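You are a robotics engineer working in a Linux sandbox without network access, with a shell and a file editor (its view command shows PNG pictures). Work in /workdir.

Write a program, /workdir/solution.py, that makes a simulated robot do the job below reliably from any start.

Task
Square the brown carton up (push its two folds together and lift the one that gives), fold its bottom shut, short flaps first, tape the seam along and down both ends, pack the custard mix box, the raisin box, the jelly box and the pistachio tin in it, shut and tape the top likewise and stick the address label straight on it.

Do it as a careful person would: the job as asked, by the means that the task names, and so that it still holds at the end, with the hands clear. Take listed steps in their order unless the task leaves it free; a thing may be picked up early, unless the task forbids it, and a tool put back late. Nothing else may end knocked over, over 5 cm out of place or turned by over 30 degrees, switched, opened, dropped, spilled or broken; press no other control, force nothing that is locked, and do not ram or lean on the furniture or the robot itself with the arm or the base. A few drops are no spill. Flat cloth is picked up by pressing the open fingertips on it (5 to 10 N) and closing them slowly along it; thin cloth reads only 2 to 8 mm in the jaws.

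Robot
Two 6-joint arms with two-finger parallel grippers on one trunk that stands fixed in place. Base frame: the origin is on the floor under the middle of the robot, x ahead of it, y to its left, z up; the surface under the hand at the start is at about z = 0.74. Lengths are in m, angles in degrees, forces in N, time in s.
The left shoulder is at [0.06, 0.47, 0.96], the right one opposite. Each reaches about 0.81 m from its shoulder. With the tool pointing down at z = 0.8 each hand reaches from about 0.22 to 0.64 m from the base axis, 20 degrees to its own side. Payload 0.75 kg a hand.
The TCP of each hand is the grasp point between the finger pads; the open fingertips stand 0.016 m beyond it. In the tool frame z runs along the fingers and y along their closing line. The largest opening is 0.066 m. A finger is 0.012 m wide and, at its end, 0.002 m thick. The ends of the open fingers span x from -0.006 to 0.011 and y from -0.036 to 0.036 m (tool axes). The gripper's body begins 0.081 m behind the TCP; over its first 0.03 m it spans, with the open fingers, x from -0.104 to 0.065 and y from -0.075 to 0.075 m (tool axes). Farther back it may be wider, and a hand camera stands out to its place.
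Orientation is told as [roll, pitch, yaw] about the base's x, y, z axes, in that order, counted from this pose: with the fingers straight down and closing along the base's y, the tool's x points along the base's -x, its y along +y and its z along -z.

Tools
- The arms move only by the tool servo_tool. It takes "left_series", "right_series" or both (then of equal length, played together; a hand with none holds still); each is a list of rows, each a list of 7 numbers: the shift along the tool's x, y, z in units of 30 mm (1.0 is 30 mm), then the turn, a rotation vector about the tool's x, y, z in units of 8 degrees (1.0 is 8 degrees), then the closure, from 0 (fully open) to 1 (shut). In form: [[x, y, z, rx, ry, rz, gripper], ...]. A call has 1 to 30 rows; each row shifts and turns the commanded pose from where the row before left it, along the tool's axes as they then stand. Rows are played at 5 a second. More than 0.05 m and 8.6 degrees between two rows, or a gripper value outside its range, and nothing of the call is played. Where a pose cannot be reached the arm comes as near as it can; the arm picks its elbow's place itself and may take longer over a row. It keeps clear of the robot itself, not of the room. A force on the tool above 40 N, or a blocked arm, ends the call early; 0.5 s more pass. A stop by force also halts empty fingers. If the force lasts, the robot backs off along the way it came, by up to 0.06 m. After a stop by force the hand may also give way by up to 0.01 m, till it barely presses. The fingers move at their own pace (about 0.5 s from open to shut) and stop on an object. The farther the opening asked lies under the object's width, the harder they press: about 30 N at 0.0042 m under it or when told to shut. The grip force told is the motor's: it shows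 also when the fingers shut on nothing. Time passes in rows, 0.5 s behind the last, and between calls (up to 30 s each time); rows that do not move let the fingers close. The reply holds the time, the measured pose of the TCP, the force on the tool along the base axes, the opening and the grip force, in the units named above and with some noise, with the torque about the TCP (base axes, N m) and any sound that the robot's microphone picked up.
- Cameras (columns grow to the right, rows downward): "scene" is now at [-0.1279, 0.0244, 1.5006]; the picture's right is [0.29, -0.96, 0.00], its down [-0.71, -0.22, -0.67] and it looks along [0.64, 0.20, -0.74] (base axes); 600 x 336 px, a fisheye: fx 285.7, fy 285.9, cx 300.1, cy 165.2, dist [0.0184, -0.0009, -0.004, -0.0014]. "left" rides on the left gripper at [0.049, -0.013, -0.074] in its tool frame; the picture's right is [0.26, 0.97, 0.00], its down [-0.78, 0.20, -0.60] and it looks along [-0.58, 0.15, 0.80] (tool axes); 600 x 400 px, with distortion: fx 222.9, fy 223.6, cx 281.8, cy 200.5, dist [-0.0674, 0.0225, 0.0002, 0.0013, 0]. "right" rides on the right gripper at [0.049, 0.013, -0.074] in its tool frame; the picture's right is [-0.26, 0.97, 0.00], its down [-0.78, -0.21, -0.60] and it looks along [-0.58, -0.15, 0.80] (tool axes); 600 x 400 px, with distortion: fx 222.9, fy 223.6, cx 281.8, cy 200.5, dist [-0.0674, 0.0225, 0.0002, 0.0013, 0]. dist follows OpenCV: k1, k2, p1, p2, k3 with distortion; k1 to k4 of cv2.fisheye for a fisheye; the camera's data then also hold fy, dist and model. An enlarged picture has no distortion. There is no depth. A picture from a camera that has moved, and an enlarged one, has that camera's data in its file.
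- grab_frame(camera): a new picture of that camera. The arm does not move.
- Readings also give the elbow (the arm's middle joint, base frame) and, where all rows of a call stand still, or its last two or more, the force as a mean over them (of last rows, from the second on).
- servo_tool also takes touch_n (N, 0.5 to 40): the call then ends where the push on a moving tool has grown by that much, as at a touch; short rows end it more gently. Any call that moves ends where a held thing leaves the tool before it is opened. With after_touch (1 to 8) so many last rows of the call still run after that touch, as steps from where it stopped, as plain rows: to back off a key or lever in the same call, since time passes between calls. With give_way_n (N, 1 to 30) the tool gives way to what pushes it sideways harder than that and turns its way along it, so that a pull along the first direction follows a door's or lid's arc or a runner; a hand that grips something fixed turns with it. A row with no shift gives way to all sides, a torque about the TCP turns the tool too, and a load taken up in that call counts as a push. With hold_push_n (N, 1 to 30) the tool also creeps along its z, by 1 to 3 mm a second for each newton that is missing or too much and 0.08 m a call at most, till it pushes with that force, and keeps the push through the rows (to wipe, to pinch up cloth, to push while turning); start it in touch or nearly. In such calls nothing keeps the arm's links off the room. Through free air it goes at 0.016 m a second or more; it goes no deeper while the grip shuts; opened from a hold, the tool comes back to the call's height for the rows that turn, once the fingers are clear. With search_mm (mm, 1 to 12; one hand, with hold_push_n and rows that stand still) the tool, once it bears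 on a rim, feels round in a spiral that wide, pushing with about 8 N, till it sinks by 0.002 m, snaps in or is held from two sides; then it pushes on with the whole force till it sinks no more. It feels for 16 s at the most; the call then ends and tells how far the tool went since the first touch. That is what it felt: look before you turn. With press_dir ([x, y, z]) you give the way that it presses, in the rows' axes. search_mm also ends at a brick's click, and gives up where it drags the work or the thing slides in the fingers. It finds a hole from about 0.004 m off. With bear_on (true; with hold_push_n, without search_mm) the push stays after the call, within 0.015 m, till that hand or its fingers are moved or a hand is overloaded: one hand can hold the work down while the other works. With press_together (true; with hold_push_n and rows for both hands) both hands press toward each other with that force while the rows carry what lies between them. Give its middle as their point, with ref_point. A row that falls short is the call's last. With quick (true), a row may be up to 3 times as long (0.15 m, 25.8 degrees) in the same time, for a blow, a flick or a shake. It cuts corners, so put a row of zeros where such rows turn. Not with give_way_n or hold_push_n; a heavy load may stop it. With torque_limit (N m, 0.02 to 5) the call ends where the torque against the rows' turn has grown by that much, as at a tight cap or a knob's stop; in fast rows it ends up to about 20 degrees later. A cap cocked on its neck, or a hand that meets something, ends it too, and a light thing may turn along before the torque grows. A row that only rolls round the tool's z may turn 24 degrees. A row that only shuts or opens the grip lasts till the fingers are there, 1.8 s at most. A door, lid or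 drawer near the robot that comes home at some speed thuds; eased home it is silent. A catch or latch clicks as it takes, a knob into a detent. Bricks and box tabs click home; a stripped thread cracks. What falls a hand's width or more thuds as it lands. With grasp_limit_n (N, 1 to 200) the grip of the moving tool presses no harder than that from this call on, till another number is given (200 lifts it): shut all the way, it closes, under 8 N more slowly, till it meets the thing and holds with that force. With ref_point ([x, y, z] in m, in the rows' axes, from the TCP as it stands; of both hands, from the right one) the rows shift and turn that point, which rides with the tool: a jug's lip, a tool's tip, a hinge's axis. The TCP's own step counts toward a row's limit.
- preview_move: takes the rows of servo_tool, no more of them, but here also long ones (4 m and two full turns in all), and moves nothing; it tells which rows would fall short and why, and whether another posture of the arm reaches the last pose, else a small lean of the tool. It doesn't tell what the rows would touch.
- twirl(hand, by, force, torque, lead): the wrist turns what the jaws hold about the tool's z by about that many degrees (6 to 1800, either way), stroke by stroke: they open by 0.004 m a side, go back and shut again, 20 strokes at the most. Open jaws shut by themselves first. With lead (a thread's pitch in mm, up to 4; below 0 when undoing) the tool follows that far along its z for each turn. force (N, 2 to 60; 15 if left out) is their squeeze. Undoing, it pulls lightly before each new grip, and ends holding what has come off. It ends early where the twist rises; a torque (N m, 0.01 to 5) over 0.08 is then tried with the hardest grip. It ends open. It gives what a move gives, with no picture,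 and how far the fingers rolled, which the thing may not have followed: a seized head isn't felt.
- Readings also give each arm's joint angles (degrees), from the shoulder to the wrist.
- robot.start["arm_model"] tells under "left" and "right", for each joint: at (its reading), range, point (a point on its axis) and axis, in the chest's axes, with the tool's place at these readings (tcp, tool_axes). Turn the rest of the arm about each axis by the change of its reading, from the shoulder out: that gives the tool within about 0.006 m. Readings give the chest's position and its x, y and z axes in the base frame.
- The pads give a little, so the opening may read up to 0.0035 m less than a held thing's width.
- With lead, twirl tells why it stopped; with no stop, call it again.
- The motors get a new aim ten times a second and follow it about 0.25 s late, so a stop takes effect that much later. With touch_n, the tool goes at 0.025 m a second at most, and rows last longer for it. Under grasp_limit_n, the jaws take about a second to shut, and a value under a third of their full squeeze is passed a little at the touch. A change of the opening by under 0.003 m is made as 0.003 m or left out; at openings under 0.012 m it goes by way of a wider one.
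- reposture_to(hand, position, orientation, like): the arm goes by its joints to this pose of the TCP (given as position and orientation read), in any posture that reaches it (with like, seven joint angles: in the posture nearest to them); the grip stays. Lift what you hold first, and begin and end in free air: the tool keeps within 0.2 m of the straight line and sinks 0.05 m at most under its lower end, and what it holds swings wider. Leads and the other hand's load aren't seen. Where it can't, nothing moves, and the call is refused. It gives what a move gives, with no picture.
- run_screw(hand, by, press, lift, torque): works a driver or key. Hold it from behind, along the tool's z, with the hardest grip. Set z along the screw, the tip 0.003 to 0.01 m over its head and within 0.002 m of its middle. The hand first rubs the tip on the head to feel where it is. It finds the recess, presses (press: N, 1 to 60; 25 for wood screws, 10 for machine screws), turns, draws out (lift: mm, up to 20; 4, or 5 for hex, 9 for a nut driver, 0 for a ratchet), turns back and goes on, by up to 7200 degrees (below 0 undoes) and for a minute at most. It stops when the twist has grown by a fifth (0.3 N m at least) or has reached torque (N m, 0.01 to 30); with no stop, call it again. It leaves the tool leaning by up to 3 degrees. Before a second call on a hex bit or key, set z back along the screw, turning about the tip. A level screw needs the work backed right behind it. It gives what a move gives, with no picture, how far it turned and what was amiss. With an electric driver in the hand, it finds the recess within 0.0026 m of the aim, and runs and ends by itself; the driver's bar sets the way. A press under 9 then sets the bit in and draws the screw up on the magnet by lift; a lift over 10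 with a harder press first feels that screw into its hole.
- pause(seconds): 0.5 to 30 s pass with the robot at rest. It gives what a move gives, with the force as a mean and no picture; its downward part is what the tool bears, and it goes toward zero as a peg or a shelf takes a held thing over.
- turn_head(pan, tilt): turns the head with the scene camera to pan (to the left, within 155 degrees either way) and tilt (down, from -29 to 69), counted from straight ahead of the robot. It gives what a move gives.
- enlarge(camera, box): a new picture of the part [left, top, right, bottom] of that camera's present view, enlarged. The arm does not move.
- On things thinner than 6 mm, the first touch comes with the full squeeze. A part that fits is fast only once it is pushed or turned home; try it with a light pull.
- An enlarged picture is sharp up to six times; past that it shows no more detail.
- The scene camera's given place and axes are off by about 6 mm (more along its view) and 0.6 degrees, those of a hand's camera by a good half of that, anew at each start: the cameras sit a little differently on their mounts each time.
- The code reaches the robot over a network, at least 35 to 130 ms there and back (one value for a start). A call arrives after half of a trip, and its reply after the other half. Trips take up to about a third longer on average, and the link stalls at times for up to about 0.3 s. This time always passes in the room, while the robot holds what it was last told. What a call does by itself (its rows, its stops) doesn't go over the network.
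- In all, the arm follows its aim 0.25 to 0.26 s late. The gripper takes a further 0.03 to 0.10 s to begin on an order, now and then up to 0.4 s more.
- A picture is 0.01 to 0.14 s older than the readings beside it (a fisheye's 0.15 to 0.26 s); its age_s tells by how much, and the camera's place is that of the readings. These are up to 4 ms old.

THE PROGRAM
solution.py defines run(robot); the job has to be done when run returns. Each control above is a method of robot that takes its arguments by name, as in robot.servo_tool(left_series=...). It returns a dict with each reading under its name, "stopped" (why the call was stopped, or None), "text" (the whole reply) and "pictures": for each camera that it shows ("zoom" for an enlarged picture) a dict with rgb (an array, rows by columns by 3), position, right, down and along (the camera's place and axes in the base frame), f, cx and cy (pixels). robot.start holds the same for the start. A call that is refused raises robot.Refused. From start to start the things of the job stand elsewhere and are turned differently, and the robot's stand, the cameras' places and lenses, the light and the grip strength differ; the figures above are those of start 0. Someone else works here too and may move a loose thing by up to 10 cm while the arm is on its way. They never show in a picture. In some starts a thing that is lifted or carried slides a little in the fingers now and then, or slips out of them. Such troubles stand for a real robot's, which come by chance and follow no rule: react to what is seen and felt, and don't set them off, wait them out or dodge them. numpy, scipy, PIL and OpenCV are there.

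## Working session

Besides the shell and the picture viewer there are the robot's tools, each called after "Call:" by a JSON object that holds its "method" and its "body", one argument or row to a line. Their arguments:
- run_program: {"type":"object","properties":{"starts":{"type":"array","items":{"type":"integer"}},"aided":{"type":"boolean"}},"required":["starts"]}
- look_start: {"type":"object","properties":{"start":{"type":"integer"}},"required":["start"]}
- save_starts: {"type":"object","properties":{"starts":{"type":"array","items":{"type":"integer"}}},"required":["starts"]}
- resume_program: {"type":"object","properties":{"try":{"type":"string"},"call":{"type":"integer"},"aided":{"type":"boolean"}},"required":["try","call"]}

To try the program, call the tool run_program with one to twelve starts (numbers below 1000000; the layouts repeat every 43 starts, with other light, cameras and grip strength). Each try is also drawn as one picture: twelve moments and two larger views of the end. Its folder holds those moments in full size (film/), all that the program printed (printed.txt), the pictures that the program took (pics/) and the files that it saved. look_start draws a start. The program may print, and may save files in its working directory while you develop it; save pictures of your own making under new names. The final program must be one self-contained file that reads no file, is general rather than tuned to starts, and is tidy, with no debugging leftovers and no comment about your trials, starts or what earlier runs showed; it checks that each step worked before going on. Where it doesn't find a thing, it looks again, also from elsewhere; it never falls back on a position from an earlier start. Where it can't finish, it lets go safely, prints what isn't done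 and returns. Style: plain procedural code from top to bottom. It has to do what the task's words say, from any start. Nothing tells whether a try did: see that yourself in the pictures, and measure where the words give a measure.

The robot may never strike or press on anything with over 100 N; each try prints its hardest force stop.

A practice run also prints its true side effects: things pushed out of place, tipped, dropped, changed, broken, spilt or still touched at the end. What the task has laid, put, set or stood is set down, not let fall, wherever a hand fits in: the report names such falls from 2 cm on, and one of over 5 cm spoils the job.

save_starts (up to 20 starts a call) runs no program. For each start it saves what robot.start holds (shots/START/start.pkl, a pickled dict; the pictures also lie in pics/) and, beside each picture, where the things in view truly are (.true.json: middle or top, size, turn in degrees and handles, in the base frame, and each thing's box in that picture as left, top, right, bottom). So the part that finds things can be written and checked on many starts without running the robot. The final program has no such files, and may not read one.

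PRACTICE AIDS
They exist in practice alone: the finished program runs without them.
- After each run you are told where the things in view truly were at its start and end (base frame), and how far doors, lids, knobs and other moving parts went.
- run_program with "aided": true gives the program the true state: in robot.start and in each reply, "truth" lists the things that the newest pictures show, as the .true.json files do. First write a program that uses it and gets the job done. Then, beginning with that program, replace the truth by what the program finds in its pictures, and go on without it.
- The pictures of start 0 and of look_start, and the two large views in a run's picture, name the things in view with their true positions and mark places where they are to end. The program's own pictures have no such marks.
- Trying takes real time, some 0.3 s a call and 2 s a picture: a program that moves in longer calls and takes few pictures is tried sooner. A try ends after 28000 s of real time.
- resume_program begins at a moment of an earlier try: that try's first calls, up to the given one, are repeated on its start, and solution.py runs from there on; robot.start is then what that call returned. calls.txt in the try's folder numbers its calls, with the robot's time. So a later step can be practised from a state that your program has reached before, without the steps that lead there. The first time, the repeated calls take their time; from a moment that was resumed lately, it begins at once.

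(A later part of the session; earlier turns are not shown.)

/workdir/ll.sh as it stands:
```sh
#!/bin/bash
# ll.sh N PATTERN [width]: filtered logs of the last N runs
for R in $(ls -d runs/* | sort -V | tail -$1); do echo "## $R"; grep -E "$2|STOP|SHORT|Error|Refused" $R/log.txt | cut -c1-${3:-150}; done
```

Call:
{"method": "run_program", "body": {
  "starts": [10,20,21,23,24,25,27,43,46,51,58,61],
  "aided": true
}}

```text
start 10: the program ran to its end; ended at 1254 s after 665 calls; force stops 0; side effects: none; picture: runs/095_start10/film.png
truly, at the start (base frame, m): brown carton middle [0.441, -0.085, 0.742], turned -109.0 degrees; custard mix box middle [0.288, 0.145, 0.771], turned -87.0 degrees; brown carton inside top [0.397, -0.07, 0.818], turned -109.0 degrees; raisin box middle [0.398, 0.14, 0.765], turned -87.0 degrees; jelly box middle [0.398, 0.26, 0.764], turned -3.0 degrees; pistachio tin middle [0.288, 0.27, 0.771], turned -90.0 degrees; address label middle [0.572, 0.15, 0.815], turned -90.0 degrees; goods board middle [0.348, 0.2, 0.745], turned -90.0 degrees; brown carton left bottom flap middle [0.368, -0.028, 0.748], turned to 0.0 degrees (shut 90.0, open 0.0); brown carton front bottom flap middle [0.355, -0.055, 0.742], turned to 0.0 degrees (shut 90.0, open 0.0); label feeder middle [0.598, 0.15, 0.777], turned -90.0 degrees; brown carton back bottom flap middle [0.307, -0.197, 0.751], turned to 0.0 degrees (shut 90.0, open 0.0); brown carton left wall middle [0.451, -0.056, 0.748], turned to 2.0 degrees (shut 90.0, open 0.0); brown carton back wall middle [0.393, -0.227, 0.751], turned to 178.0 degrees (shut 90.0, open 0.0); brown carton left top flap middle [0.534, -0.084, 0.748], turned to 0.0 degrees (shut 90.0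, open 0.0); brown carton front top flap middle [0.528, -0.114, 0.742], turned to 0.0 degrees (shut 90.0, open 0.0)
truly, at the end (base frame, m): brown carton middle [0.425, -0.174, 0.795], turned -57.0 degrees; raisin box middle [0.334, -0.178, 0.805], turned 124.0 degrees; address label middle [0.335, -0.235, 0.85], turned -147.0 degrees; red tape gun middle [0.479, -0.481, 0.769], turned 11.0 degrees; goods board middle [0.348, 0.2, 0.745], turned -90.0 degrees; brown carton right top flap middle [0.399, -0.274, 0.844], turned to 89.8 degrees (shut 90.0, open 0.0); brown carton right wall middle [0.419, -0.306, 0.795], turned to 89.5 degrees (shut 90.0, open 0.0); brown carton back top flap middle [0.329, -0.238, 0.848], turned to 90.1 degrees (shut 90.0, open 0.0); brown carton back wall middle [0.297, -0.259, 0.795], turned to 90.5 degrees (shut 90.0, open 0.0)
truly, parts that move: brown carton left bottom flap turns from 90 (shut) to 0 (open) degrees: 0 at the start, 0 to 101.7 on the way, 89.7 at the end; brown carton front bottom flap turns from 90 (shut) to 0 (open) degrees: 0 at the start, -3.8 to 90.3 on the way, 90 at the end; brown carton back bottom flap turns from 90 (shut) to 0 (open) degrees: 0 at the start, -11 to 90.3 on the way, 90 at the end; brown carton left wall turns from 90 (shut) to 0 (open) degrees: 2 at the start, 2 to 134.2 on the way, 89.5 at the end; brown carton back wall turns from 90 (shut) to 0 (open) degrees: 178 at the start, 45.8 to 178 on the way, 90.5 at the end; brown carton left top flap turns from 90 (shut) to 0 (open) degrees: 0 at the start, 0 to 101.4 on the way, 89.8 at the end; brown carton front top flap turns from 90 (shut) to 0 (open) degrees: 0 at the start, -54.4 to 90.3 on the way, 90.1 at the end; brown carton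 right bottom flap turns from 90 (shut) to 0 (open) degrees: -0 at the start, -0 to 95.3 on the way, 89.7 at the end

start 20: the program ran to its end; ended at 1208 s after 653 calls; force stops 0; side effects: none; picture: runs/095_start20/film.png
truly, at the start (base frame, m): custard mix box middle [0.32, 0.103, 0.771], turned -93.0 degrees; brown carton inside top [0.398, -0.125, 0.818], turned -94.0 degrees; raisin box middle [0.429, 0.087, 0.765], turned -93.0 degrees; jelly box middle [0.442, 0.206, 0.764], turned -9.0 degrees; pistachio tin middle [0.333, 0.227, 0.771], turned -96.0 degrees; address label middle [0.661, 0.092, 0.815], turned -115.0 degrees; brown carton left bottom flap middle [0.36, -0.091, 0.748], turned to 0.0 degrees (shut 90.0, open 0.0); brown carton front bottom flap middle [0.353, -0.121, 0.742], turned to 0.0 degrees (shut 90.0, open 0.0); brown carton back bottom flap middle [0.342, -0.271, 0.751], turned to 0.0 degrees (shut 90.0, open 0.0); brown carton left wall middle [0.447, -0.098, 0.748], turned to 2.0 degrees (shut 90.0, open 0.0); brown carton back wall middle [0.433, -0.278, 0.751], turned to 178.0 degrees (shut 90.0, open 0.0); goods board middle [0.386, 0.152, 0.745], turned -96.0 degrees; brown carton left top flap middle [0.534, -0.105, 0.748], turned to 0.0 degrees (shut 90.0, open 0.0); brown carton front top flap middle [0.536, -0.135, 0.742], turned to 0.0 degrees (shut 90.0, open 0.0); brown carton back top flap middle [0.524, -0.285, 0.751], turned to 0.0 degrees (shut 90.0, open 0.0)
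truly, at the end (base frame, m): brown carton middle [0.441, -0.179, 0.795], turned -60.0 degrees; raisin box middle [0.35, -0.178, 0.805], turned 121.0 degrees; address label middle [0.35, -0.233, 0.85], turned -149.0 degrees; red tape gun middle [0.537, -0.539, 0.769], turned 1.0 degrees; brown carton right top flap middle [0.41, -0.277, 0.844], turned to 89.9 degrees (shut 90.0, open 0.0); brown carton right wall middle [0.429, -0.31, 0.795], turned to 89.7 degrees (shut 90.0, open 0.0); brown carton back top flap middle [0.342, -0.237, 0.848], turned to 90.2 degrees (shut 90.0, open 0.0); brown carton back wall middle [0.309, -0.257, 0.795], turned to 90.3 degrees (shut 90.0, open 0.0); goods board middle [0.386, 0.152, 0.745], turned -96.0 degrees
truly, parts that move: brown carton left bottom flap turns from 90 (shut) to 0 (open) degrees: 0 at the start, 0 to 101.4 on the way, 89.7 at the end; brown carton front bottom flap turns from 90 (shut) to 0 (open) degrees: 0 at the start, -3.6 to 90.3 on the way, 90 at the end; brown carton back bottom flap turns from 90 (shut) to 0 (open) degrees: 0 at the start, -9.6 to 90.3 on the way, 90 at the end; brown carton left wall turns from 90 (shut) to 0 (open) degrees: 2 at the start, 2 to 134.6 on the way, 89.7 at the end; brown carton back wall turns from 90 (shut) to 0 (open) degrees: 178 at the start, 45.4 to 178 on the way, 90.3 at the end; brown carton left top flap turns from 90 (shut) to 0 (open) degrees: 0 at the start, -5 to 106 on the way, 89.9 at the end; brown carton front top flap turns from 90 (shut) to 0 (open) degrees: 0 at the start, -40.4 to 90.3 on the way, 90.2 at the end; brown carton back top flap turns from 90 (shut) to 0 (open) degrees: 0 at the start, -51.2 to 90.3 on the way, 90.2 at the end

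start 21: the program ran to its end; ended at 1292 s after 713 calls; force stops 0; side effects: none; picture: runs/095_start21/film.png
truly, at the start (base frame, m): custard mix box middle [0.338, 0.045, 0.771], turned -87.0 degrees; brown carton inside top [0.431, -0.151, 0.818], turned -117.0 degrees; raisin box middle [0.448, 0.04, 0.765], turned -87.0 degrees; jelly box middle [0.448, 0.16, 0.764], turned -3.0 degrees; pistachio tin middle [0.338, 0.17, 0.771], turned -90.0 degrees; address label middle [0.638, 0.056, 0.815], turned -72.0 degrees; brown carton left bottom flap middle [0.408, -0.106, 0.748], turned to 0.0 degrees (shut 90.0, open 0.0); brown carton front bottom flap middle [0.391, -0.131, 0.742], turned to 0.0 degrees (shut 90.0, open 0.0); brown carton left wall middle [0.487, -0.145, 0.748], turned to 2.0 degrees (shut 90.0, open 0.0); brown carton back bottom flap middle [0.324, -0.266, 0.751], turned to 0.0 degrees (shut 90.0, open 0.0); goods board middle [0.398, 0.1, 0.745], turned -90.0 degrees; brown carton back wall middle [0.406, -0.306, 0.751], turned to 178.0 degrees (shut 90.0, open 0.0); brown carton left top flap middle [0.565, -0.184, 0.748], turned to 0.0 degrees (shut 90.0, open 0.0); brown carton front top flap middle [0.555, -0.213, 0.742], turned to 0.0 degrees (shut 90.0, open 0.0); brown carton back top flap middle [0.488, -0.347, 0.751], turned to 0.0 degrees (shut 90.0, open 0.0); label feeder middle [0.663, 0.064, 0.777], turned -72.0 degrees
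truly, at the end (base frame, m): brown carton middle [0.425, -0.129, 0.795], turned -74.0 degrees; raisin box middle [0.338, -0.105, 0.805], turned 108.0 degrees; address label middle [0.353, -0.232, 0.85], turned 34.0 degrees; red tape gun middle [0.467, -0.599, 0.769], turned -5.0 degrees; brown carton right wall middle [0.38, -0.254, 0.795], turned to 89.5 degrees (shut 90.0, open 0.0)
truly, parts that move: brown carton left bottom flap turns from 90 (shut) to 0 (open) degrees: 0 at the start, 0 to 101.8 on the way, 89.7 at the end; brown carton front bottom flap turns from 90 (shut) to 0 (open) degrees: 0 at the start, -2.8 to 90.3 on the way, 90 at the end; brown carton left wall turns from 90 (shut) to 0 (open) degrees: 2 at the start, 2 to 135 on the way, 89.5 at the end; brown carton back bottom flap turns from 90 (shut) to 0 (open) degrees: 0 at the start, -11.4 to 90.3 on the way, 90 at the end; brown carton back wall turns from 90 (shut) to 0 (open) degrees: 178 at the start, 45 to 178 on the way, 90.5 at the end; brown carton left top flap turns from 90 (shut) to 0 (open) degrees: 0 at the start, 0 to 104.3 on the way, 89.8 at the end; brown carton front top flap turns from 90 (shut) to 0 (open) degrees: 0 at the start, -47.7 to 90.3 on the way, 90.2 at the end; brown carton back top flap turns from 90 (shut) to 0 (open) degrees: 0 at the start, -50.8 to 90.3 on the way, 90.2 at the end

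start 23: the program ran to its end; ended at 1232 s after 682 calls; force stops 0; side effects: none; picture: runs/095_start23/film.png
truly, at the start (base frame, m): brown carton middle [0.455, -0.062, 0.742], turned -76.0 degrees; custard mix box middle [0.388, 0.145, 0.771], turned -87.0 degrees; brown carton inside top [0.41, -0.074, 0.818], turned -76.0 degrees; raisin box middle [0.498, 0.14, 0.765], turned -87.0 degrees; jelly box middle [0.498, 0.26, 0.764], turned -3.0 degrees; pistachio tin middle [0.388, 0.27, 0.771], turned -90.0 degrees; address label middle [0.653, 0.174, 0.815], turned -70.0 degrees; brown carton left bottom flap middle [0.363, -0.054, 0.748], turned to 0.0 degrees (shut 90.0, open 0.0); brown carton front bottom flap middle [0.367, -0.084, 0.742], turned to 0.0 degrees (shut 90.0, open 0.0); brown carton left wall middle [0.448, -0.033, 0.748], turned to 2.0 degrees (shut 90.0, open 0.0); brown carton back bottom flap middle [0.403, -0.23, 0.751], turned to 0.0 degrees (shut 90.0, open 0.0); brown carton left top flap middle [0.532, -0.011, 0.748], turned to 0.0 degrees (shut 90.0, open 0.0); goods board middle [0.448, 0.2, 0.745], turned -90.0 degrees; brown carton back wall middle [0.492, -0.207, 0.751], turned to 178.0 degrees (shut 90.0, open 0.0); brown carton front top flap middle [0.544, -0.04, 0.742], turned to 0.0 degrees (shut 90.0, open 0.0); brown carton back top flap middle [0.581, -0.185, 0.751], turned to 0.0 degrees (shut 90.0, open 0.0)
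truly, at the end (base frame, m): brown carton middle [0.434, -0.164, 0.795], turned -58.0 degrees; raisin box middle [0.346, -0.167, 0.805], turned 122.0 degrees; address label middle [0.344, -0.223, 0.85], turned -148.0 degrees; red tape gun middle [0.523, -0.499, 0.769], turned 13.0 degrees; brown carton right top flap middle [0.406, -0.263, 0.844], turned to 89.9 degrees (shut 90.0, open 0.0); brown carton right wall middle [0.426, -0.296, 0.795], turned to 89.7 degrees (shut 90.0, open 0.0); goods board middle [0.448, 0.2, 0.745], turned -90.0 degrees; brown carton back top flap middle [0.337, -0.226, 0.848], turned to 90.2 degrees (shut 90.0, open 0.0); brown carton back wall middle [0.305, -0.246, 0.795], turned to 90.3 degrees (shut 90.0, open 0.0)
truly, parts that move: brown carton left bottom flap turns from 90 (shut) to 0 (open) degrees: 0 at the start, 0 to 95.6 on the way, 89.7 at the end; brown carton front bottom flap turns from 90 (shut) to 0 (open) degrees: 0 at the start, -2.9 to 90.3 on the way, 90 at the end; brown carton left wall turns from 90 (shut) to 0 (open) degrees: 2 at the start, 2 to 135 on the way, 89.7 at the end; brown carton back bottom flap turns from 90 (shut) to 0 (open) degrees: 0 at the start, -12 to 90.3 on the way, 90 at the end; brown carton left top flap turns from 90 (shut) to 0 (open) degrees: 0 at the start, -5.6 to 103.2 on the way, 89.9 at the end; brown carton back wall turns from 90 (shut) to 0 (open) degrees: 178 at the start, 45 to 178 on the way, 90.3 at the end; brown carton front top flap turns from 90 (shut) to 0 (open) degrees: 0 at the start, -44.3 to 90.3 on the way, 90.2 at the end; brown carton back top flap turns from 90 (shut) to 0 (open) degrees: 0 at the start, -49.6 to 90.3 on the way, 90.2 at the end

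start 24: the program ran to its end; ended at 1213 s after 668 calls; force stops 0; side effects: none; picture: runs/095_start24/film.png
truly, at the start (base frame, m): brown carton middle [0.369, -0.078, 0.742], turned -76.0 degrees; custard mix box middle [0.406, 0.117, 0.771], turned -12.0 degrees; brown carton inside top [0.323, -0.089, 0.818], turned -76.0 degrees; raisin box middle [0.439, 0.222, 0.765], turned -12.0 degrees; jelly box middle [0.323, 0.253, 0.764], turned 72.0 degrees; pistachio tin middle [0.285, 0.149, 0.771], turned -15.0 degrees; address label middle [0.609, 0.084, 0.815], turned -95.0 degrees; goods board middle [0.368, 0.189, 0.745], turned -15.0 degrees; brown carton left bottom flap middle [0.276, -0.069, 0.748], turned to 0.0 degrees (shut 90.0, open 0.0); brown carton front bottom flap middle [0.28, -0.099, 0.742], turned to 0.0 degrees (shut 90.0, open 0.0); brown carton left wall middle [0.361, -0.048, 0.748], turned to 2.0 degrees (shut 90.0, open 0.0); brown carton back bottom flap middle [0.315, -0.245, 0.751], turned to 0.0 degrees (shut 90.0, open 0.0); brown carton back wall middle [0.404, -0.223, 0.751], turned to 178.0 degrees (shut 90.0, open 0.0); brown carton left top flap middle [0.446, -0.028, 0.748], turned to 0.0 degrees (shut 90.0, open 0.0); brown carton front top flap middle [0.457, -0.056, 0.742], turned to 0.0 degrees (shut 90.0, open 0.0); brown carton back top flap middle [0.493, -0.202, 0.751], turned to 0.0 degrees (shut 90.0, open 0.0)
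truly, at the end (base frame, m): brown carton middle [0.437, -0.165, 0.795], turned -55.0 degrees; raisin box middle [0.351, -0.174, 0.805], turned 124.0 degrees; address label middle [0.348, -0.224, 0.85], turned -145.0 degrees; red tape gun middle [0.455, -0.587, 0.769], turned 24.0 degrees; goods board middle [0.368, 0.189, 0.745], turned -15.0 degrees; brown carton right top flap middle [0.413, -0.266, 0.844], turned to 89.9 degrees (shut 90.0, open 0.0); brown carton right wall middle [0.435, -0.297, 0.795], turned to 89.5 degrees (shut 90.0, open 0.0); brown carton back top flap middle [0.342, -0.232, 0.848], turned to 90.2 degrees (shut 90.0, open 0.0); brown carton back wall middle [0.311, -0.253, 0.795], turned to 90.5 degrees (shut 90.0, open 0.0)
truly, parts that move: brown carton left bottom flap turns from 90 (shut) to 0 (open) degrees: 0 at the start, 0 to 100.1 on the way, 89.7 at the end; brown carton front bottom flap turns from 90 (shut) to 0 (open) degrees: 0 at the start, -2.4 to 90.3 on the way, 90 at the end; brown carton left wall turns from 90 (shut) to 0 (open) degrees: 2 at the start, 2 to 135 on the way, 89.5 at the end; brown carton back bottom flap turns from 90 (shut) to 0 (open) degrees: 0 at the start, -11.3 to 90.3 on the way, 90 at the end; brown carton back wall turns from 90 (shut) to 0 (open) degrees: 178 at the start, 45 to 178 on the way, 90.5 at the end; brown carton left top flap turns from 90 (shut) to 0 (open) degrees: 0 at the start, 0 to 105.4 on the way, 89.9 at the end; brown carton front top flap turns from 90 (shut) to 0 (open) degrees: 0 at the start, -53.1 to 90.3 on the way, 90.2 at the end; brown carton back top flap turns from 90 (shut) to 0 (open) degrees: 0 at the start, -48.9 to 90.3 on the way, 90.2 at the end

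start 25: the program ran to its end; ended at 1230 s after 656 calls; force stops 0; side effects: none; picture: runs/095_start25/film.png
truly, at the start (base frame, m): brown carton middle [0.443, -0.088, 0.742], turned -98.0 degrees; custard mix box middle [0.314, 0.176, 0.771], turned -110.0 degrees; brown carton inside top [0.396, -0.081, 0.818], turned -98.0 degrees; raisin box middle [0.413, 0.128, 0.765], turned -110.0 degrees; jelly box middle [0.46, 0.238, 0.764], turned -26.0 degrees; pistachio tin middle [0.362, 0.291, 0.771], turned -113.0 degrees; address label middle [0.614, 0.137, 0.815], turned -77.0 degrees; brown carton left bottom flap middle [0.361, -0.046, 0.748], turned to 0.0 degrees (shut 90.0, open 0.0); brown carton front bottom flap middle [0.352, -0.075, 0.742], turned to 0.0 degrees (shut 90.0, open 0.0); brown carton left wall middle [0.447, -0.058, 0.748], turned to 2.0 degrees (shut 90.0, open 0.0); brown carton back bottom flap middle [0.33, -0.223, 0.751], turned to 0.0 degrees (shut 90.0, open 0.0); brown carton back wall middle [0.421, -0.236, 0.751], turned to 178.0 degrees (shut 90.0, open 0.0); brown carton left top flap middle [0.534, -0.071, 0.748], turned to 0.0 degrees (shut 90.0, open 0.0); brown carton front top flap middle [0.533, -0.102, 0.742], turned to 0.0 degrees (shut 90.0, open 0.0); goods board middle [0.39, 0.203, 0.745], turned -113.0 degrees; brown carton back top flap middle [0.511, -0.25, 0.751], turned to 0.0 degrees (shut 90.0, open 0.0)
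truly, at the end (base frame, m): brown carton middle [0.431, -0.184, 0.795], turned -62.0 degrees; raisin box middle [0.341, -0.179, 0.805], turned 118.0 degrees; address label middle [0.33, -0.234, 0.85], turned -153.0 degrees; red tape gun middle [0.499, -0.433, 0.769], turned 15.0 degrees; goods board middle [0.39, 0.203, 0.745], turned -113.0 degrees; brown carton right wall middle [0.412, -0.314, 0.795], turned to 90.4 degrees (shut 90.0, open 0.0); brown carton right top flap middle [0.395, -0.28, 0.844], turned to 89.8 degrees (shut 90.0, open 0.0); brown carton back top flap middle [0.328, -0.237, 0.848], turned to 90.2 degrees (shut 90.0, open 0.0); brown carton back wall middle [0.294, -0.255, 0.795], turned to 89.6 degrees (shut 90.0, open 0.0)
truly, parts that move: brown carton left bottom flap turns from 90 (shut) to 0 (open) degrees: 0 at the start, 0 to 101 on the way, 89.7 at the end; brown carton front bottom flap turns from 90 (shut) to 0 (open) degrees: 0 at the start, -4.1 to 90.3 on the way, 90 at the end; brown carton left wall turns from 90 (shut) to 0 (open) degrees: 2 at the start, 2 to 134.4 on the way, 90.4 at the end; brown carton back bottom flap turns from 90 (shut) to 0 (open) degrees: 0 at the start, -11.6 to 90.3 on the way, 90 at the end; brown carton back wall turns from 90 (shut) to 0 (open) degrees: 178 at the start, 45.6 to 178 on the way, 89.6 at the end; brown carton left top flap turns from 90 (shut) to 0 (open) degrees: 0 at the start, -5.9 to 102.6 on the way, 89.8 at the end; brown carton front top flap turns from 90 (shut) to 0 (open) degrees: 0 at the start, -49.1 to 90.3 on the way, 90.1 at the end; brown carton back top flap turns from 90 (shut) to 0 (open) degrees: 0 at the start, -51.7 to 90.3 on the way, 90.2 at the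 end

start 27: the program ran to its end; ended at 1250 s after 683 calls; force stops 0; side effects: none; picture: runs/095_start27/film.png
truly, at the start (base frame, m): custard mix box middle [0.338, 0.095, 0.771], turned -87.0 degrees; brown carton inside top [0.449, -0.118, 0.818], turned -100.0 degrees; raisin box middle [0.448, 0.09, 0.765], turned -87.0 degrees; jelly box middle [0.448, 0.21, 0.764], turned -3.0 degrees; pistachio tin middle [0.338, 0.22, 0.771], turned -90.0 degrees; address label middle [0.654, 0.12, 0.815], turned -119.0 degrees; goods board middle [0.398, 0.15, 0.745], turned -90.0 degrees; brown carton left bottom flap middle [0.414, -0.082, 0.748], turned to 0.0 degrees (shut 90.0, open 0.0); brown carton front bottom flap middle [0.405, -0.111, 0.742], turned to 0.0 degrees (shut 90.0, open 0.0); brown carton back bottom flap middle [0.38, -0.258, 0.751], turned to 0.0 degrees (shut 90.0, open 0.0); brown carton left wall middle [0.5, -0.096, 0.748], turned to 2.0 degrees (shut 90.0, open 0.0); brown carton back wall middle [0.47, -0.274, 0.751], turned to 178.0 degrees (shut 90.0, open 0.0); label feeder middle [0.677, 0.107, 0.777], turned -119.0 degrees; brown carton left top flap middle [0.586, -0.111, 0.748], turned to 0.0 degrees (shut 90.0, open 0.0); brown carton front top flap middle [0.585, -0.141, 0.742], turned to 0.0 degrees (shut 90.0, open 0.0)
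truly, at the end (base frame, m): brown carton middle [0.448, -0.165, 0.795], turned -61.0 degrees; raisin box middle [0.361, -0.166, 0.805], turned 119.0 degrees; address label middle [0.358, -0.222, 0.85], turned -151.0 degrees; red tape gun middle [0.523, -0.561, 0.769], turned 18.0 degrees; brown carton right top flap middle [0.414, -0.263, 0.844], turned to 89.9 degrees (shut 90.0, open 0.0); brown carton right wall middle [0.432, -0.296, 0.795], turned to 89.7 degrees (shut 90.0, open 0.0); goods board middle [0.398, 0.15, 0.745], turned -90.0 degrees
truly, parts that move: brown carton left bottom flap turns from 90 (shut) to 0 (open) degrees: 0 at the start, 0 to 106 on the way, 89.7 at the end; brown carton front bottom flap turns from 90 (shut) to 0 (open) degrees: 0 at the start, -4.9 to 90.3 on the way, 90 at the end; brown carton back bottom flap turns from 90 (shut) to 0 (open) degrees: 0 at the start, -10.5 to 90.3 on the way, 90 at the end; brown carton left wall turns from 90 (shut) to 0 (open) degrees: 2 at the start, 2 to 133.6 on the way, 89.7 at the end; brown carton back wall turns from 90 (shut) to 0 (open) degrees: 178 at the start, 46.4 to 178 on the way, 90.3 at the end; brown carton left top flap turns from 90 (shut) to 0 (open) degrees: 0 at the start, -11.2 to 105.9 on the way, 89.9 at the end; brown carton front top flap turns from 90 (shut) to 0 (open) degrees: 0 at the start, -28.3 to 90.3 on the way, 90.2 at the end; brown carton right bottom flap turns from 90 (shut) to 0 (open) degrees: -0 at the start, -0 to 96.4 on the way, 89.7 at the end

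start 43: the program ran to its end; ended at 492 s after 282 calls; force stops 0; side effects: kit gun is still touched; picture: runs/095_start43/film.png
truly, at the start (base frame, m): brown carton middle [0.346, -0.129, 0.742], turned -94.0 degrees; custard mix box middle [0.314, 0.103, 0.771], turned -85.0 degrees; brown carton inside top [0.299, -0.126, 0.818], turned -94.0 degrees; raisin box middle [0.425, 0.102, 0.765], turned -85.0 degrees; jelly box middle [0.421, 0.222, 0.764], turned -1.0 degrees; pistachio tin middle [0.31, 0.228, 0.771], turned -88.0 degrees; address label middle [0.557, 0.116, 0.815], turned -94.0 degrees; goods board middle [0.373, 0.16, 0.745], turned -88.0 degrees; brown carton left wall middle [0.348, -0.099, 0.748], turned to 2.0 degrees (shut 90.0, open 0.0); brown carton left bottom flap middle [0.26, -0.093, 0.748], turned to 0.0 degrees (shut 90.0, open 0.0); brown carton front bottom flap middle [0.255, -0.123, 0.742], turned to 0.0 degrees (shut 90.0, open 0.0); brown carton back wall middle [0.336, -0.279, 0.751], turned to 178.0 degrees (shut 90.0, open 0.0); brown carton left top flap middle [0.435, -0.105, 0.748], turned to 0.0 degrees (shut 90.0, open 0.0); brown carton back bottom flap middle [0.244, -0.272, 0.751], turned to 0.0 degrees (shut 90.0, open 0.0); brown carton front top flap middle [0.437, -0.135, 0.742], turned to 0.0 degrees (shut 90.0, open 0.0); label feeder middle [0.583, 0.114, 0.777], turned -94.0 degrees
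truly, at the end (base frame, m): brown carton middle [0.309, -0.244, 0.869], turned -61.0 degrees; custard mix box middle [0.314, 0.103, 0.771], turned -85.0 degrees; raisin box middle [0.425, 0.102, 0.765], turned -85.0 degrees; jelly box middle [0.421, 0.222, 0.764], turned -1.0 degrees; pistachio tin middle [0.31, 0.228, 0.771], turned -88.0 degrees; address label middle [0.557, 0.116, 0.815], turned -94.0 degrees; red tape gun middle [0.263, -0.008, 0.996], turned -64.0 degrees; brown carton left bottom flap middle [0.344, -0.148, 0.918], turned to 90.0 degrees (shut 90.0, open 0.0); brown carton back bottom flap middle [0.412, -0.191, 0.922], turned to 90.3 degrees (shut 90.0, open 0.0); brown carton left wall middle [0.326, -0.114, 0.869], turned to 88.8 degrees (shut 90.0, open 0.0); brown carton back wall middle [0.446, -0.173, 0.869], turned to 91.2 degrees (shut 90.0, open 0.0); brown carton front bottom flap middle [0.343, -0.226, 0.922], turned to 90.3 degrees (shut 90.0, open 0.0); brown carton left top flap middle [0.326, -0.114, 0.782], turned to 0.0 degrees (shut 90.0, open 0.0); brown carton front top flap middle [0.309, -0.244, 0.778], turned to -0.2 degrees (shut 90.0, open 0.0); goods board middle [0.373, 0.16, 0.745], turned -88.0 degrees; label feeder middle [0.583, 0.114, 0.777], turned -94.0 degrees
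truly, parts that move: brown carton left wall turns from 90 (shut) to 0 (open) degrees: 2 at the start, 2 to 135 on the way, 88.8 at the end; brown carton left bottom flap turns from 90 (shut) to 0 (open) degrees: 0 at the start, 0 to 97.7 on the way, 90 at the end; brown carton front bottom flap turns from 90 (shut) to 0 (open) degrees: 0 at the start, -3 to 90.3 on the way, 90.3 at the end; brown carton back wall turns from 90 (shut) to 0 (open) degrees: 178 at the start, 45 to 178 on the way, 91.2 at the end; brown carton left top flap turns from 90 (shut) to 0 (open) degrees: 0 at the start, 0 to 0 on the way, 0 at the end; brown carton back bottom flap turns from 90 (shut) to 0 (open) degrees: 0 at the start, -12.4 to 90.3 on the way, 90.3 at the end; brown carton front top flap turns from 90 (shut) to 0 (open) degrees: 0 at the start, -2.4 to 0.7 on the way, -0.2 at the end; brown carton back top flap turns from 90 (shut) to 0 (open) degrees: 0 at the start, -1.4 to 3.1 on the way, 1.8 at the end

start 46: the program ran to its end; ended at 1245 s after 660 calls; force stops 0; side effects: none; picture: runs/095_start46/film.png
truly, at the start (base frame, m): brown carton middle [0.451, -0.134, 0.742], turned -98.0 degrees; custard mix box middle [0.338, 0.095, 0.771], turned -87.0 degrees; brown carton inside top [0.405, -0.127, 0.818], turned -98.0 degrees; raisin box middle [0.448, 0.09, 0.765], turned -87.0 degrees; jelly box middle [0.448, 0.21, 0.764], turned -3.0 degrees; pistachio tin middle [0.338, 0.22, 0.771], turned -90.0 degrees; address label middle [0.653, 0.082, 0.815], turned -124.0 degrees; goods board middle [0.398, 0.15, 0.745], turned -90.0 degrees; brown carton back bottom flap middle [0.339, -0.269, 0.751], turned to 0.0 degrees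 (shut 90.0, open 0.0); brown carton front bottom flap middle [0.361, -0.121, 0.742], turned to 0.0 degrees (shut 90.0, open 0.0); brown carton left bottom flap middle [0.369, -0.092, 0.748], turned to 0.0 degrees (shut 90.0, open 0.0); brown carton back wall middle [0.429, -0.282, 0.751], turned to 178.0 degrees (shut 90.0, open 0.0); brown carton left wall middle [0.456, -0.104, 0.748], turned to 2.0 degrees (shut 90.0, open 0.0); brown carton back top flap middle [0.519, -0.296, 0.751], turned to 0.0 degrees (shut 90.0, open 0.0); brown carton front top flap middle [0.541, -0.148, 0.742], turned to 0.0 degrees (shut 90.0, open 0.0); brown carton left top flap middle [0.542, -0.117, 0.748], turned to 0.0 degrees (shut 90.0, open 0.0)
truly, at the end (base frame, m): brown carton middle [0.444, -0.17, 0.795], turned -60.0 degrees; raisin box middle [0.355, -0.17, 0.805], turned 120.0 degrees; address label middle [0.354, -0.227, 0.85], turned -150.0 degrees; red tape gun middle [0.468, -0.593, 0.769], turned 20.0 degrees; brown carton right top flap middle [0.413, -0.269, 0.844], turned to 89.9 degrees (shut 90.0, open 0.0); brown carton right wall middle [0.432, -0.302, 0.795], turned to 89.6 degrees (shut 90.0, open 0.0); goods board middle [0.398, 0.15, 0.745], turned -90.0 degrees; brown carton back top flap middle [0.345, -0.23, 0.848], turned to 90.2 degrees (shut 90.0, open 0.0)
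truly, parts that move: brown carton back bottom flap turns from 90 (shut) to 0 (open) degrees: 0 at the start, -11.6 to 90.3 on the way, 90 at the end; brown carton front bottom flap turns from 90 (shut) to 0 (open) degrees: 0 at the start, -2.7 to 90.3 on the way, 90 at the end; brown carton left bottom flap turns from 90 (shut) to 0 (open) degrees: 0 at the start, 0 to 101.8 on the way, 89.7 at the end; brown carton back wall turns from 90 (shut) to 0 (open) degrees: 178 at the start, 45 to 178 on the way, 90.4 at the end; brown carton left wall turns from 90 (shut) to 0 (open) degrees: 2 at the start, 2 to 135 on the way, 89.6 at the end; brown carton back top flap turns from 90 (shut) to 0 (open) degrees: 0 at the start, -51.1 to 90.3 on the way, 90.2 at the end; brown carton front top flap turns from 90 (shut) to 0 (open) degrees: 0 at the start, -27.7 to 90.3 on the way, 90.2 at the end; brown carton left top flap turns from 90 (shut) to 0 (open) degrees: 0 at the start, -11.9 to 105.5 on the way, 89.9 at the end

start 51: the program ran to its end; ended at 1245 s after 657 calls; force stops 0; side effects: none; picture: runs/095_start51/film.png
truly, at the start (base frame, m): brown carton middle [0.468, -0.031, 0.742], turned -76.0 degrees; custard mix box middle [0.509, 0.286, 0.771], turned 63.0 degrees; brown carton inside top [0.422, -0.042, 0.818], turned -76.0 degrees; raisin box middle [0.417, 0.346, 0.765], turned 63.0 degrees; jelly box middle [0.356, 0.242, 0.764], turned 147.0 degrees; pistachio tin middle [0.446, 0.178, 0.771], turned 60.0 degrees; address label middle [0.648, 0.207, 0.815], turned -75.0 degrees; brown carton left bottom flap middle [0.376, -0.022, 0.748], turned to 0.0 degrees (shut 90.0, open 0.0); brown carton front bottom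 flap middle [0.379, -0.052, 0.742], turned to 0.0 degrees (shut 90.0, open 0.0); brown carton left wall middle [0.461, -0.002, 0.748], turned to 2.0 degrees (shut 90.0, open 0.0); brown carton back bottom flap middle [0.414, -0.198, 0.751], turned to 0.0 degrees (shut 90.0, open 0.0); brown carton left top flap middle [0.546, 0.019, 0.748], turned to 0.0 degrees (shut 90.0, open 0.0); brown carton back wall middle [0.503, -0.177, 0.751], turned to 178.0 degrees (shut 90.0, open 0.0); brown carton front top flap middle [0.557, -0.01, 0.742], turned to 0.0 degrees (shut 90.0, open 0.0); goods board middle [0.43, 0.269, 0.745], turned 60.0 degrees; brown carton back top flap middle [0.592, -0.155, 0.751], turned to 0.0 degrees (shut 90.0, open 0.0)
truly, at the end (base frame, m): brown carton middle [0.436, -0.174, 0.795], turned -56.0 degrees; raisin box middle [0.35, -0.182, 0.805], turned 124.0 degrees; address label middle [0.349, -0.234, 0.85], turned -145.0 degrees; goods board middle [0.43, 0.269, 0.745], turned 60.0 degrees; brown carton right top flap middle [0.411, -0.275, 0.844], turned to 89.9 degrees (shut 90.0, open 0.0); brown carton right wall middle [0.432, -0.306, 0.795], turned to 89.6 degrees (shut 90.0, open 0.0); red tape gun middle [0.572, -0.468, 0.769], turned 12.0 degrees; brown carton back top flap middle [0.341, -0.24, 0.848], turned to 90.2 degrees (shut 90.0, open 0.0); brown carton back wall middle [0.309, -0.261, 0.795], turned to 90.4 degrees (shut 90.0, open 0.0)
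truly, parts that move: brown carton left bottom flap turns from 90 (shut) to 0 (open) degrees: 0 at the start, 0 to 97.7 on the way, 89.7 at the end; brown carton front bottom flap turns from 90 (shut) to 0 (open) degrees: 0 at the start, -3.1 to 90.3 on the way, 90 at the end; brown carton left wall turns from 90 (shut) to 0 (open) degrees: 2 at the start, 2 to 135 on the way, 89.6 at the end; brown carton back bottom flap turns from 90 (shut) to 0 (open) degrees: 0 at the start, -11.9 to 90.3 on the way, 90 at the end; brown carton left top flap turns from 90 (shut) to 0 (open) degrees: 0 at the start, 0 to 104.8 on the way, 89.9 at the end; brown carton back wall turns from 90 (shut) to 0 (open) degrees: 178 at the start, 45 to 178 on the way, 90.4 at the end; brown carton front top flap turns from 90 (shut) to 0 (open) degrees: 0 at the start, -45 to 90.3 on the way, 90.2 at the end; brown carton back top flap turns from 90 (shut) to 0 (open) degrees: 0 at the start, -50.1 to 90.3 on the way, 90.2 at the end

start 58: the program ran to its end; ended at 1209 s after 661 calls; force stops 0; side effects: none; picture: runs/095_start58/film.png
truly, at the start (base frame, m): brown carton middle [0.36, -0.169, 0.742], turned -66.0 degrees; custard mix box middle [0.299, 0.081, 0.771], turned -94.0 degrees; brown carton inside top [0.316, -0.188, 0.818], turned -66.0 degrees; raisin box middle [0.408, 0.062, 0.765], turned -94.0 degrees; jelly box middle [0.423, 0.181, 0.764], turned -10.0 degrees; pistachio tin middle [0.315, 0.205, 0.771], turned -97.0 degrees; address label middle [0.596, 0.016, 0.815], turned -89.0 degrees; brown carton left wall middle [0.348, -0.142, 0.748], turned to 2.0 degrees (shut 90.0, open 0.0); brown carton left bottom flap middle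 [0.267, -0.177, 0.748], turned to 0.0 degrees (shut 90.0, open 0.0); brown carton front bottom flap middle [0.276, -0.206, 0.742], turned to 0.0 degrees (shut 90.0, open 0.0); brown carton back wall middle [0.42, -0.307, 0.751], turned to 178.0 degrees (shut 90.0, open 0.0); brown carton back bottom flap middle [0.336, -0.343, 0.751], turned to 0.0 degrees (shut 90.0, open 0.0); goods board middle [0.366, 0.128, 0.745], turned -97.0 degrees; brown carton left top flap middle [0.428, -0.107, 0.748], turned to 0.0 degrees (shut 90.0, open 0.0); brown carton front top flap middle [0.443, -0.133, 0.742], turned to 0.0 degrees (shut 90.0, open 0.0); brown carton back top flap middle [0.503, -0.27, 0.751], turned to 0.0 degrees (shut 90.0, open 0.0)
truly, at the end (base frame, m): brown carton middle [0.449, -0.186, 0.795], turned -64.0 degrees; raisin box middle [0.36, -0.181, 0.805], turned 117.0 degrees; jelly box middle [0.401, -0.26, 0.803], turned -64.0 degrees; address label middle [0.353, -0.235, 0.85], turned -154.0 degrees; red tape gun middle [0.408, -0.625, 0.769], turned 5.0 degrees; brown carton right wall middle [0.427, -0.316, 0.795], turned to 89.8 degrees (shut 90.0, open 0.0); brown carton right top flap middle [0.41, -0.282, 0.844], turned to 89.9 degrees (shut 90.0, open 0.0); brown carton back top flap middle [0.345, -0.238, 0.848], turned to 90.2 degrees (shut 90.0, open 0.0); goods board middle [0.366, 0.128, 0.745], turned -97.0 degrees; brown carton back wall middle [0.311, -0.255, 0.795], turned to 90.2 degrees (shut 90.0, open 0.0)
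truly, parts that move: brown carton left wall turns from 90 (shut) to 0 (open) degrees: 2 at the start, 2 to 135 on the way, 89.8 at the end; brown carton left bottom flap turns from 90 (shut) to 0 (open) degrees: 0 at the start, 0 to 104.4 on the way, 89.7 at the end; brown carton front bottom flap turns from 90 (shut) to 0 (open) degrees: 0 at the start, -2.6 to 90.3 on the way, 90 at the end; brown carton back wall turns from 90 (shut) to 0 (open) degrees: 178 at the start, 45 to 178 on the way, 90.2 at the end; brown carton back bottom flap turns from 90 (shut) to 0 (open) degrees: 0 at the start, -11.8 to 90.3 on the way, 90 at the end; brown carton left top flap turns from 90 (shut) to 0 (open) degrees: 0 at the start, -12.1 to 105.9 on the way, 89.9 at the end; brown carton front top flap turns from 90 (shut) to 0 (open) degrees: 0 at the start, -30.4 to 90.3 on the way, 90.2 at the end; brown carton back top flap turns from 90 (shut) to 0 (open) degrees: 0 at the start, -49.6 to 90.3 on the way, 90.2 at the end

start 61: the program ran to its end; ended at 1210 s after 651 calls; force stops 0; side effects: none; picture: runs/095_start61/film.png
truly, at the start (base frame, m): custard mix box middle [0.297, 0.206, 0.771], turned -88.0 degrees; brown carton inside top [0.259, -0.037, 0.818], turned -101.0 degrees; raisin box middle [0.407, 0.199, 0.765], turned -88.0 degrees; jelly box middle [0.409, 0.319, 0.764], turned -4.0 degrees; pistachio tin middle [0.299, 0.331, 0.771], turned -91.0 degrees; address label middle [0.524, 0.19, 0.815], turned -81.0 degrees; brown carton left wall middle [0.311, -0.017, 0.748], turned to 2.0 degrees (shut 90.0, open 0.0); brown carton left top flap middle [0.397, -0.033, 0.748], turned to 0.0 degrees (shut 90.0, open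 0.0); brown carton front top flap middle [0.395, -0.064, 0.742], turned to 0.0 degrees (shut 90.0, open 0.0); brown carton left bottom flap middle [0.225, 0.0, 0.748], turned to 0.0 degrees (shut 90.0, open 0.0); brown carton front bottom flap middle [0.216, -0.029, 0.742], turned to 0.0 degrees (shut 90.0, open 0.0); brown carton back wall middle [0.277, -0.193, 0.751], turned to 178.0 degrees (shut 90.0, open 0.0); brown carton back top flap middle [0.367, -0.211, 0.751], turned to 0.0 degrees (shut 90.0, open 0.0); brown carton back bottom flap middle [0.187, -0.176, 0.751], turned to 0.0 degrees (shut 90.0, open 0.0); goods board middle [0.358, 0.26, 0.745], turned -91.0 degrees; label feeder middle [0.55, 0.194, 0.777], turned -81.0 degrees
truly, at the end (base frame, m): brown carton middle [0.439, -0.185, 0.795], turned -59.0 degrees; raisin box middle [0.35, -0.187, 0.805], turned 121.0 degrees; address label middle [0.343, -0.241, 0.85], turned -149.0 degrees; red tape gun middle [0.384, -0.481, 0.769], turned 16.0 degrees; goods board middle [0.358, 0.26, 0.745], turned -91.0 degrees; brown carton right top flap middle [0.409, -0.284, 0.844], turned to 89.8 degrees (shut 90.0, open 0.0); brown carton right wall middle [0.429, -0.316, 0.795], turned to 89.9 degrees (shut 90.0, open 0.0); brown carton back top flap middle [0.34, -0.245, 0.848], turned to 90.1 degrees (shut 90.0, open 0.0); brown carton back wall middle [0.308, -0.265, 0.795], turned to 90.1 degrees (shut 90.0, open 0.0)
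truly, parts that move: brown carton left wall turns from 90 (shut) to 0 (open) degrees: 2 at the start, 2 to 135 on the way, 89.9 at the end; brown carton left top flap turns from 90 (shut) to 0 (open) degrees: 0 at the start, -5.4 to 103.6 on the way, 89.8 at the end; brown carton front top flap turns from 90 (shut) to 0 (open) degrees: 0 at the start, -45.1 to 90.3 on the way, 90.1 at the end; brown carton left bottom flap turns from 90 (shut) to 0 (open) degrees: 0 at the start, 0 to 101.8 on the way, 89.7 at the end; brown carton front bottom flap turns from 90 (shut) to 0 (open) degrees: 0 at the start, -2.8 to 90.3 on the way, 90 at the end; brown carton back wall turns from 90 (shut) to 0 (open) degrees: 178 at the start, 45 to 178 on the way, 90.1 at the end; brown carton back top flap turns from 90 (shut) to 0 (open) degrees: 0 at the start, -52.4 to 90.3 on the way, 90.1 at the end; brown carton back bottom flap turns from 90 (shut) to 0 (open) degrees: 0 at the start, -10.7 to 90.3 on the way, 90 at the end
```

```bash
cd /workdir; ./ll.sh 12 'TROUBLE|GAVE|END|^LAB|SHORT|edge|drag' 200 | grep -v '   R ' | cut -c1-190; grep -h '  gap' runs/095*/log.txt | tr '\n' ';' | sed 's/  gap//g'
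```

```text
## runs/095_start10
edge 0.21399999999999986
LAB uvz=0,-32,110 yaw=0 tilt=0 z=[0.85, 0.851] c=361,-218
== END [665] t=1253.1
## runs/095_start20
edge 0.2619999999999999
LAB uvz=0,-29,110 yaw=1 tilt=0 z=[0.85, 0.851] c=375,-218
== END [653] t=1207.9
## runs/095_start21
edge 0.23599999999999988
TROUBLE [655] stick the label on: the left hand cannot reach [ 0.371 -0.266  0.863] commands:212<play:225<move:271<stick_label:1790<label_carton:1908
TROUBLE [671] stick the label on: the label sits askew check_label:1807<label_carton:1909<attempt:1939
TROUBLE [686] stick the label on: the label sits askew check_label:1807<label_carton:1909<attempt:1939
TROUBLE [701] stick the label on: the label sits askew check_label:1807<label_carton:1909<attempt:1939
GAVE UP
## runs/095_start23
edge 0.31199999999999994
LAB uvz=1,-31,110 yaw=0 tilt=0 z=[0.85, 0.85] c=370,-207
== END [682] t=1231.8
## runs/095_start24
edge 0.23599999999999988
LAB uvz=1,-30,110 yaw=1 tilt=0 z=[0.85, 0.85] c=373,-209
== END [668] t=1212.8
## runs/095_start25
edge 0.21599999999999986
SHORT 139 [('left hand out of reach, approached as far as the arm can', "row 15 (row 15: the arm can't take that pose from this posture; short by 0.004 m and 6.0 degrees)")]
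LAB uvz=2,-35,110 yaw=0 tilt=0 z=[0.85, 0.85] c=362,-220
== END [656] t=1229.5
## runs/095_start27
edge 0.2479999999999999
STOP 330 stopped in row 4 (left hand): the held thing left the tool; the commanded pose is now the measured one
TROUBLE [330] pack the custard mix box: a move was stopped in row 4 (left hand): the held thing left the tool; the commanded pose is now the measured one play:245<swing:311<set_down:1631<han
LAB uvz=-3,-29,110 yaw=-2 tilt=0 z=[0.85, 0.85] c=381,-204
== END [683] t=1249.6
## runs/095_start43
edge 0.21599999999999986
TROUBLE [152] shut and tape the bottom: a short flap is in the way of the long one fold_long_flaps:1176<shut_and_tape:1862<attempt:1939
TROUBLE [276] shut and tape the bottom: the right hand cannot reach [0.257 0.04  1.022] commands:212<play:225<move:271<roll:1399<tape_left_end:1481
TROUBLE [276] draw the right hand back: the right hand cannot reach [0.258 0.034 1.05 ] commands:212<play:225<move:271<let_go:1920<attempt:1939
TROUBLE [276] draw the right hand back: the right hand cannot reach [0.258 0.034 1.05 ] commands:212<play:225<move:271<let_go:1920<attempt:1939
TROUBLE [276] draw the right hand back: the right hand cannot reach [0.258 0.034 1.05 ] commands:212<play:225<move:271<let_go:1920<attempt:1939
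TROUBLE [277] empty the right hand: the right hand cannot reach [0.258 0.034 0.802] commands:212<play:225<move:271<approach:278<put_down_here:1949
GAVE UP
## runs/095_start46
edge 0.24399999999999988
LAB uvz=-2,-29,110 yaw=0 tilt=0 z=[0.85, 0.85] c=378,-210
== END [660] t=1244.4
## runs/095_start51
edge 0.24399999999999988
LAB uvz=-1,-29,110 yaw=1 tilt=0 z=[0.85, 0.85] c=372,-217
== END [657] t=1244.2
## runs/095_start58
edge 0.21799999999999986
LAB uvz=-5,-28,110 yaw=-2 tilt=0 z=[0.85, 0.85] c=375,-217
== END [661] t=1208.7
## runs/095_start61
edge 0.23399999999999987
LAB uvz=-1,-33,110 yaw=1 tilt=0 z=[0.85, 0.85] c=371,-223
== END [651] t=1209.3
 2.5 1.68; 2.5 1.72; 0.5 1.45; 4.0 0.84; 4.0 0.88; 0.0 1.46; 6.0 1.73; 2.5 1.93; -0.5 2.21; 9.5 1.6; 2.0 2.4; 0.0 2.46; 7.5 1.02; 3.0 1.5; 1.0 1.81; 11.0 2.17; 0.5 1.68; 8.5 2.07; 4.0 2.2; 4.5 1.97; -2.0 2.27; 13.0 0.7; 1.5 1.94; 1.5 1.98; -1.5 2.07; 4.5 1.57; 5.0 1.54; 2.5 1.58; 2.5 1.61; -0.5 0.83; 7.5 1.47; 5.5 1.66; 0.5 2.1; 6.0 2.01; 3.0 1.91; 1.0 2.32; 6.5 0.93; 2.5 1.13; 1.0 1.3; 3.5 1.72; 3.5 1.85; 0.5 1.73; 11.0 1.51; 2.0 2.36; 0.5 2.5; 7.5 1.88; 2.0 1.99; 2.0 1.94; 2.0 2.01; -5.0 0.5; 1.5 1.76; 1.5 1.86; 1.0 1.77; 6.5 1.47; 2.5 2.18; 1.0 1.75; 8.0 1.84; 2.5 2.55; 0.0 2.66; 6.5 1.9; -1.0 1.88; 10.0 0.9; 1.5 1.29; 0.5 1.43; 5.0 1.63; 3.5 1.68; 1.0 2.01; 7.5 2.24; 1.0 2.0; 4.0 2.04; 4.0 2.08; 1.5 2.01; -1.0 2.36; 7.0 1.95; 1.5 2.12; 0.5 2.13;
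```

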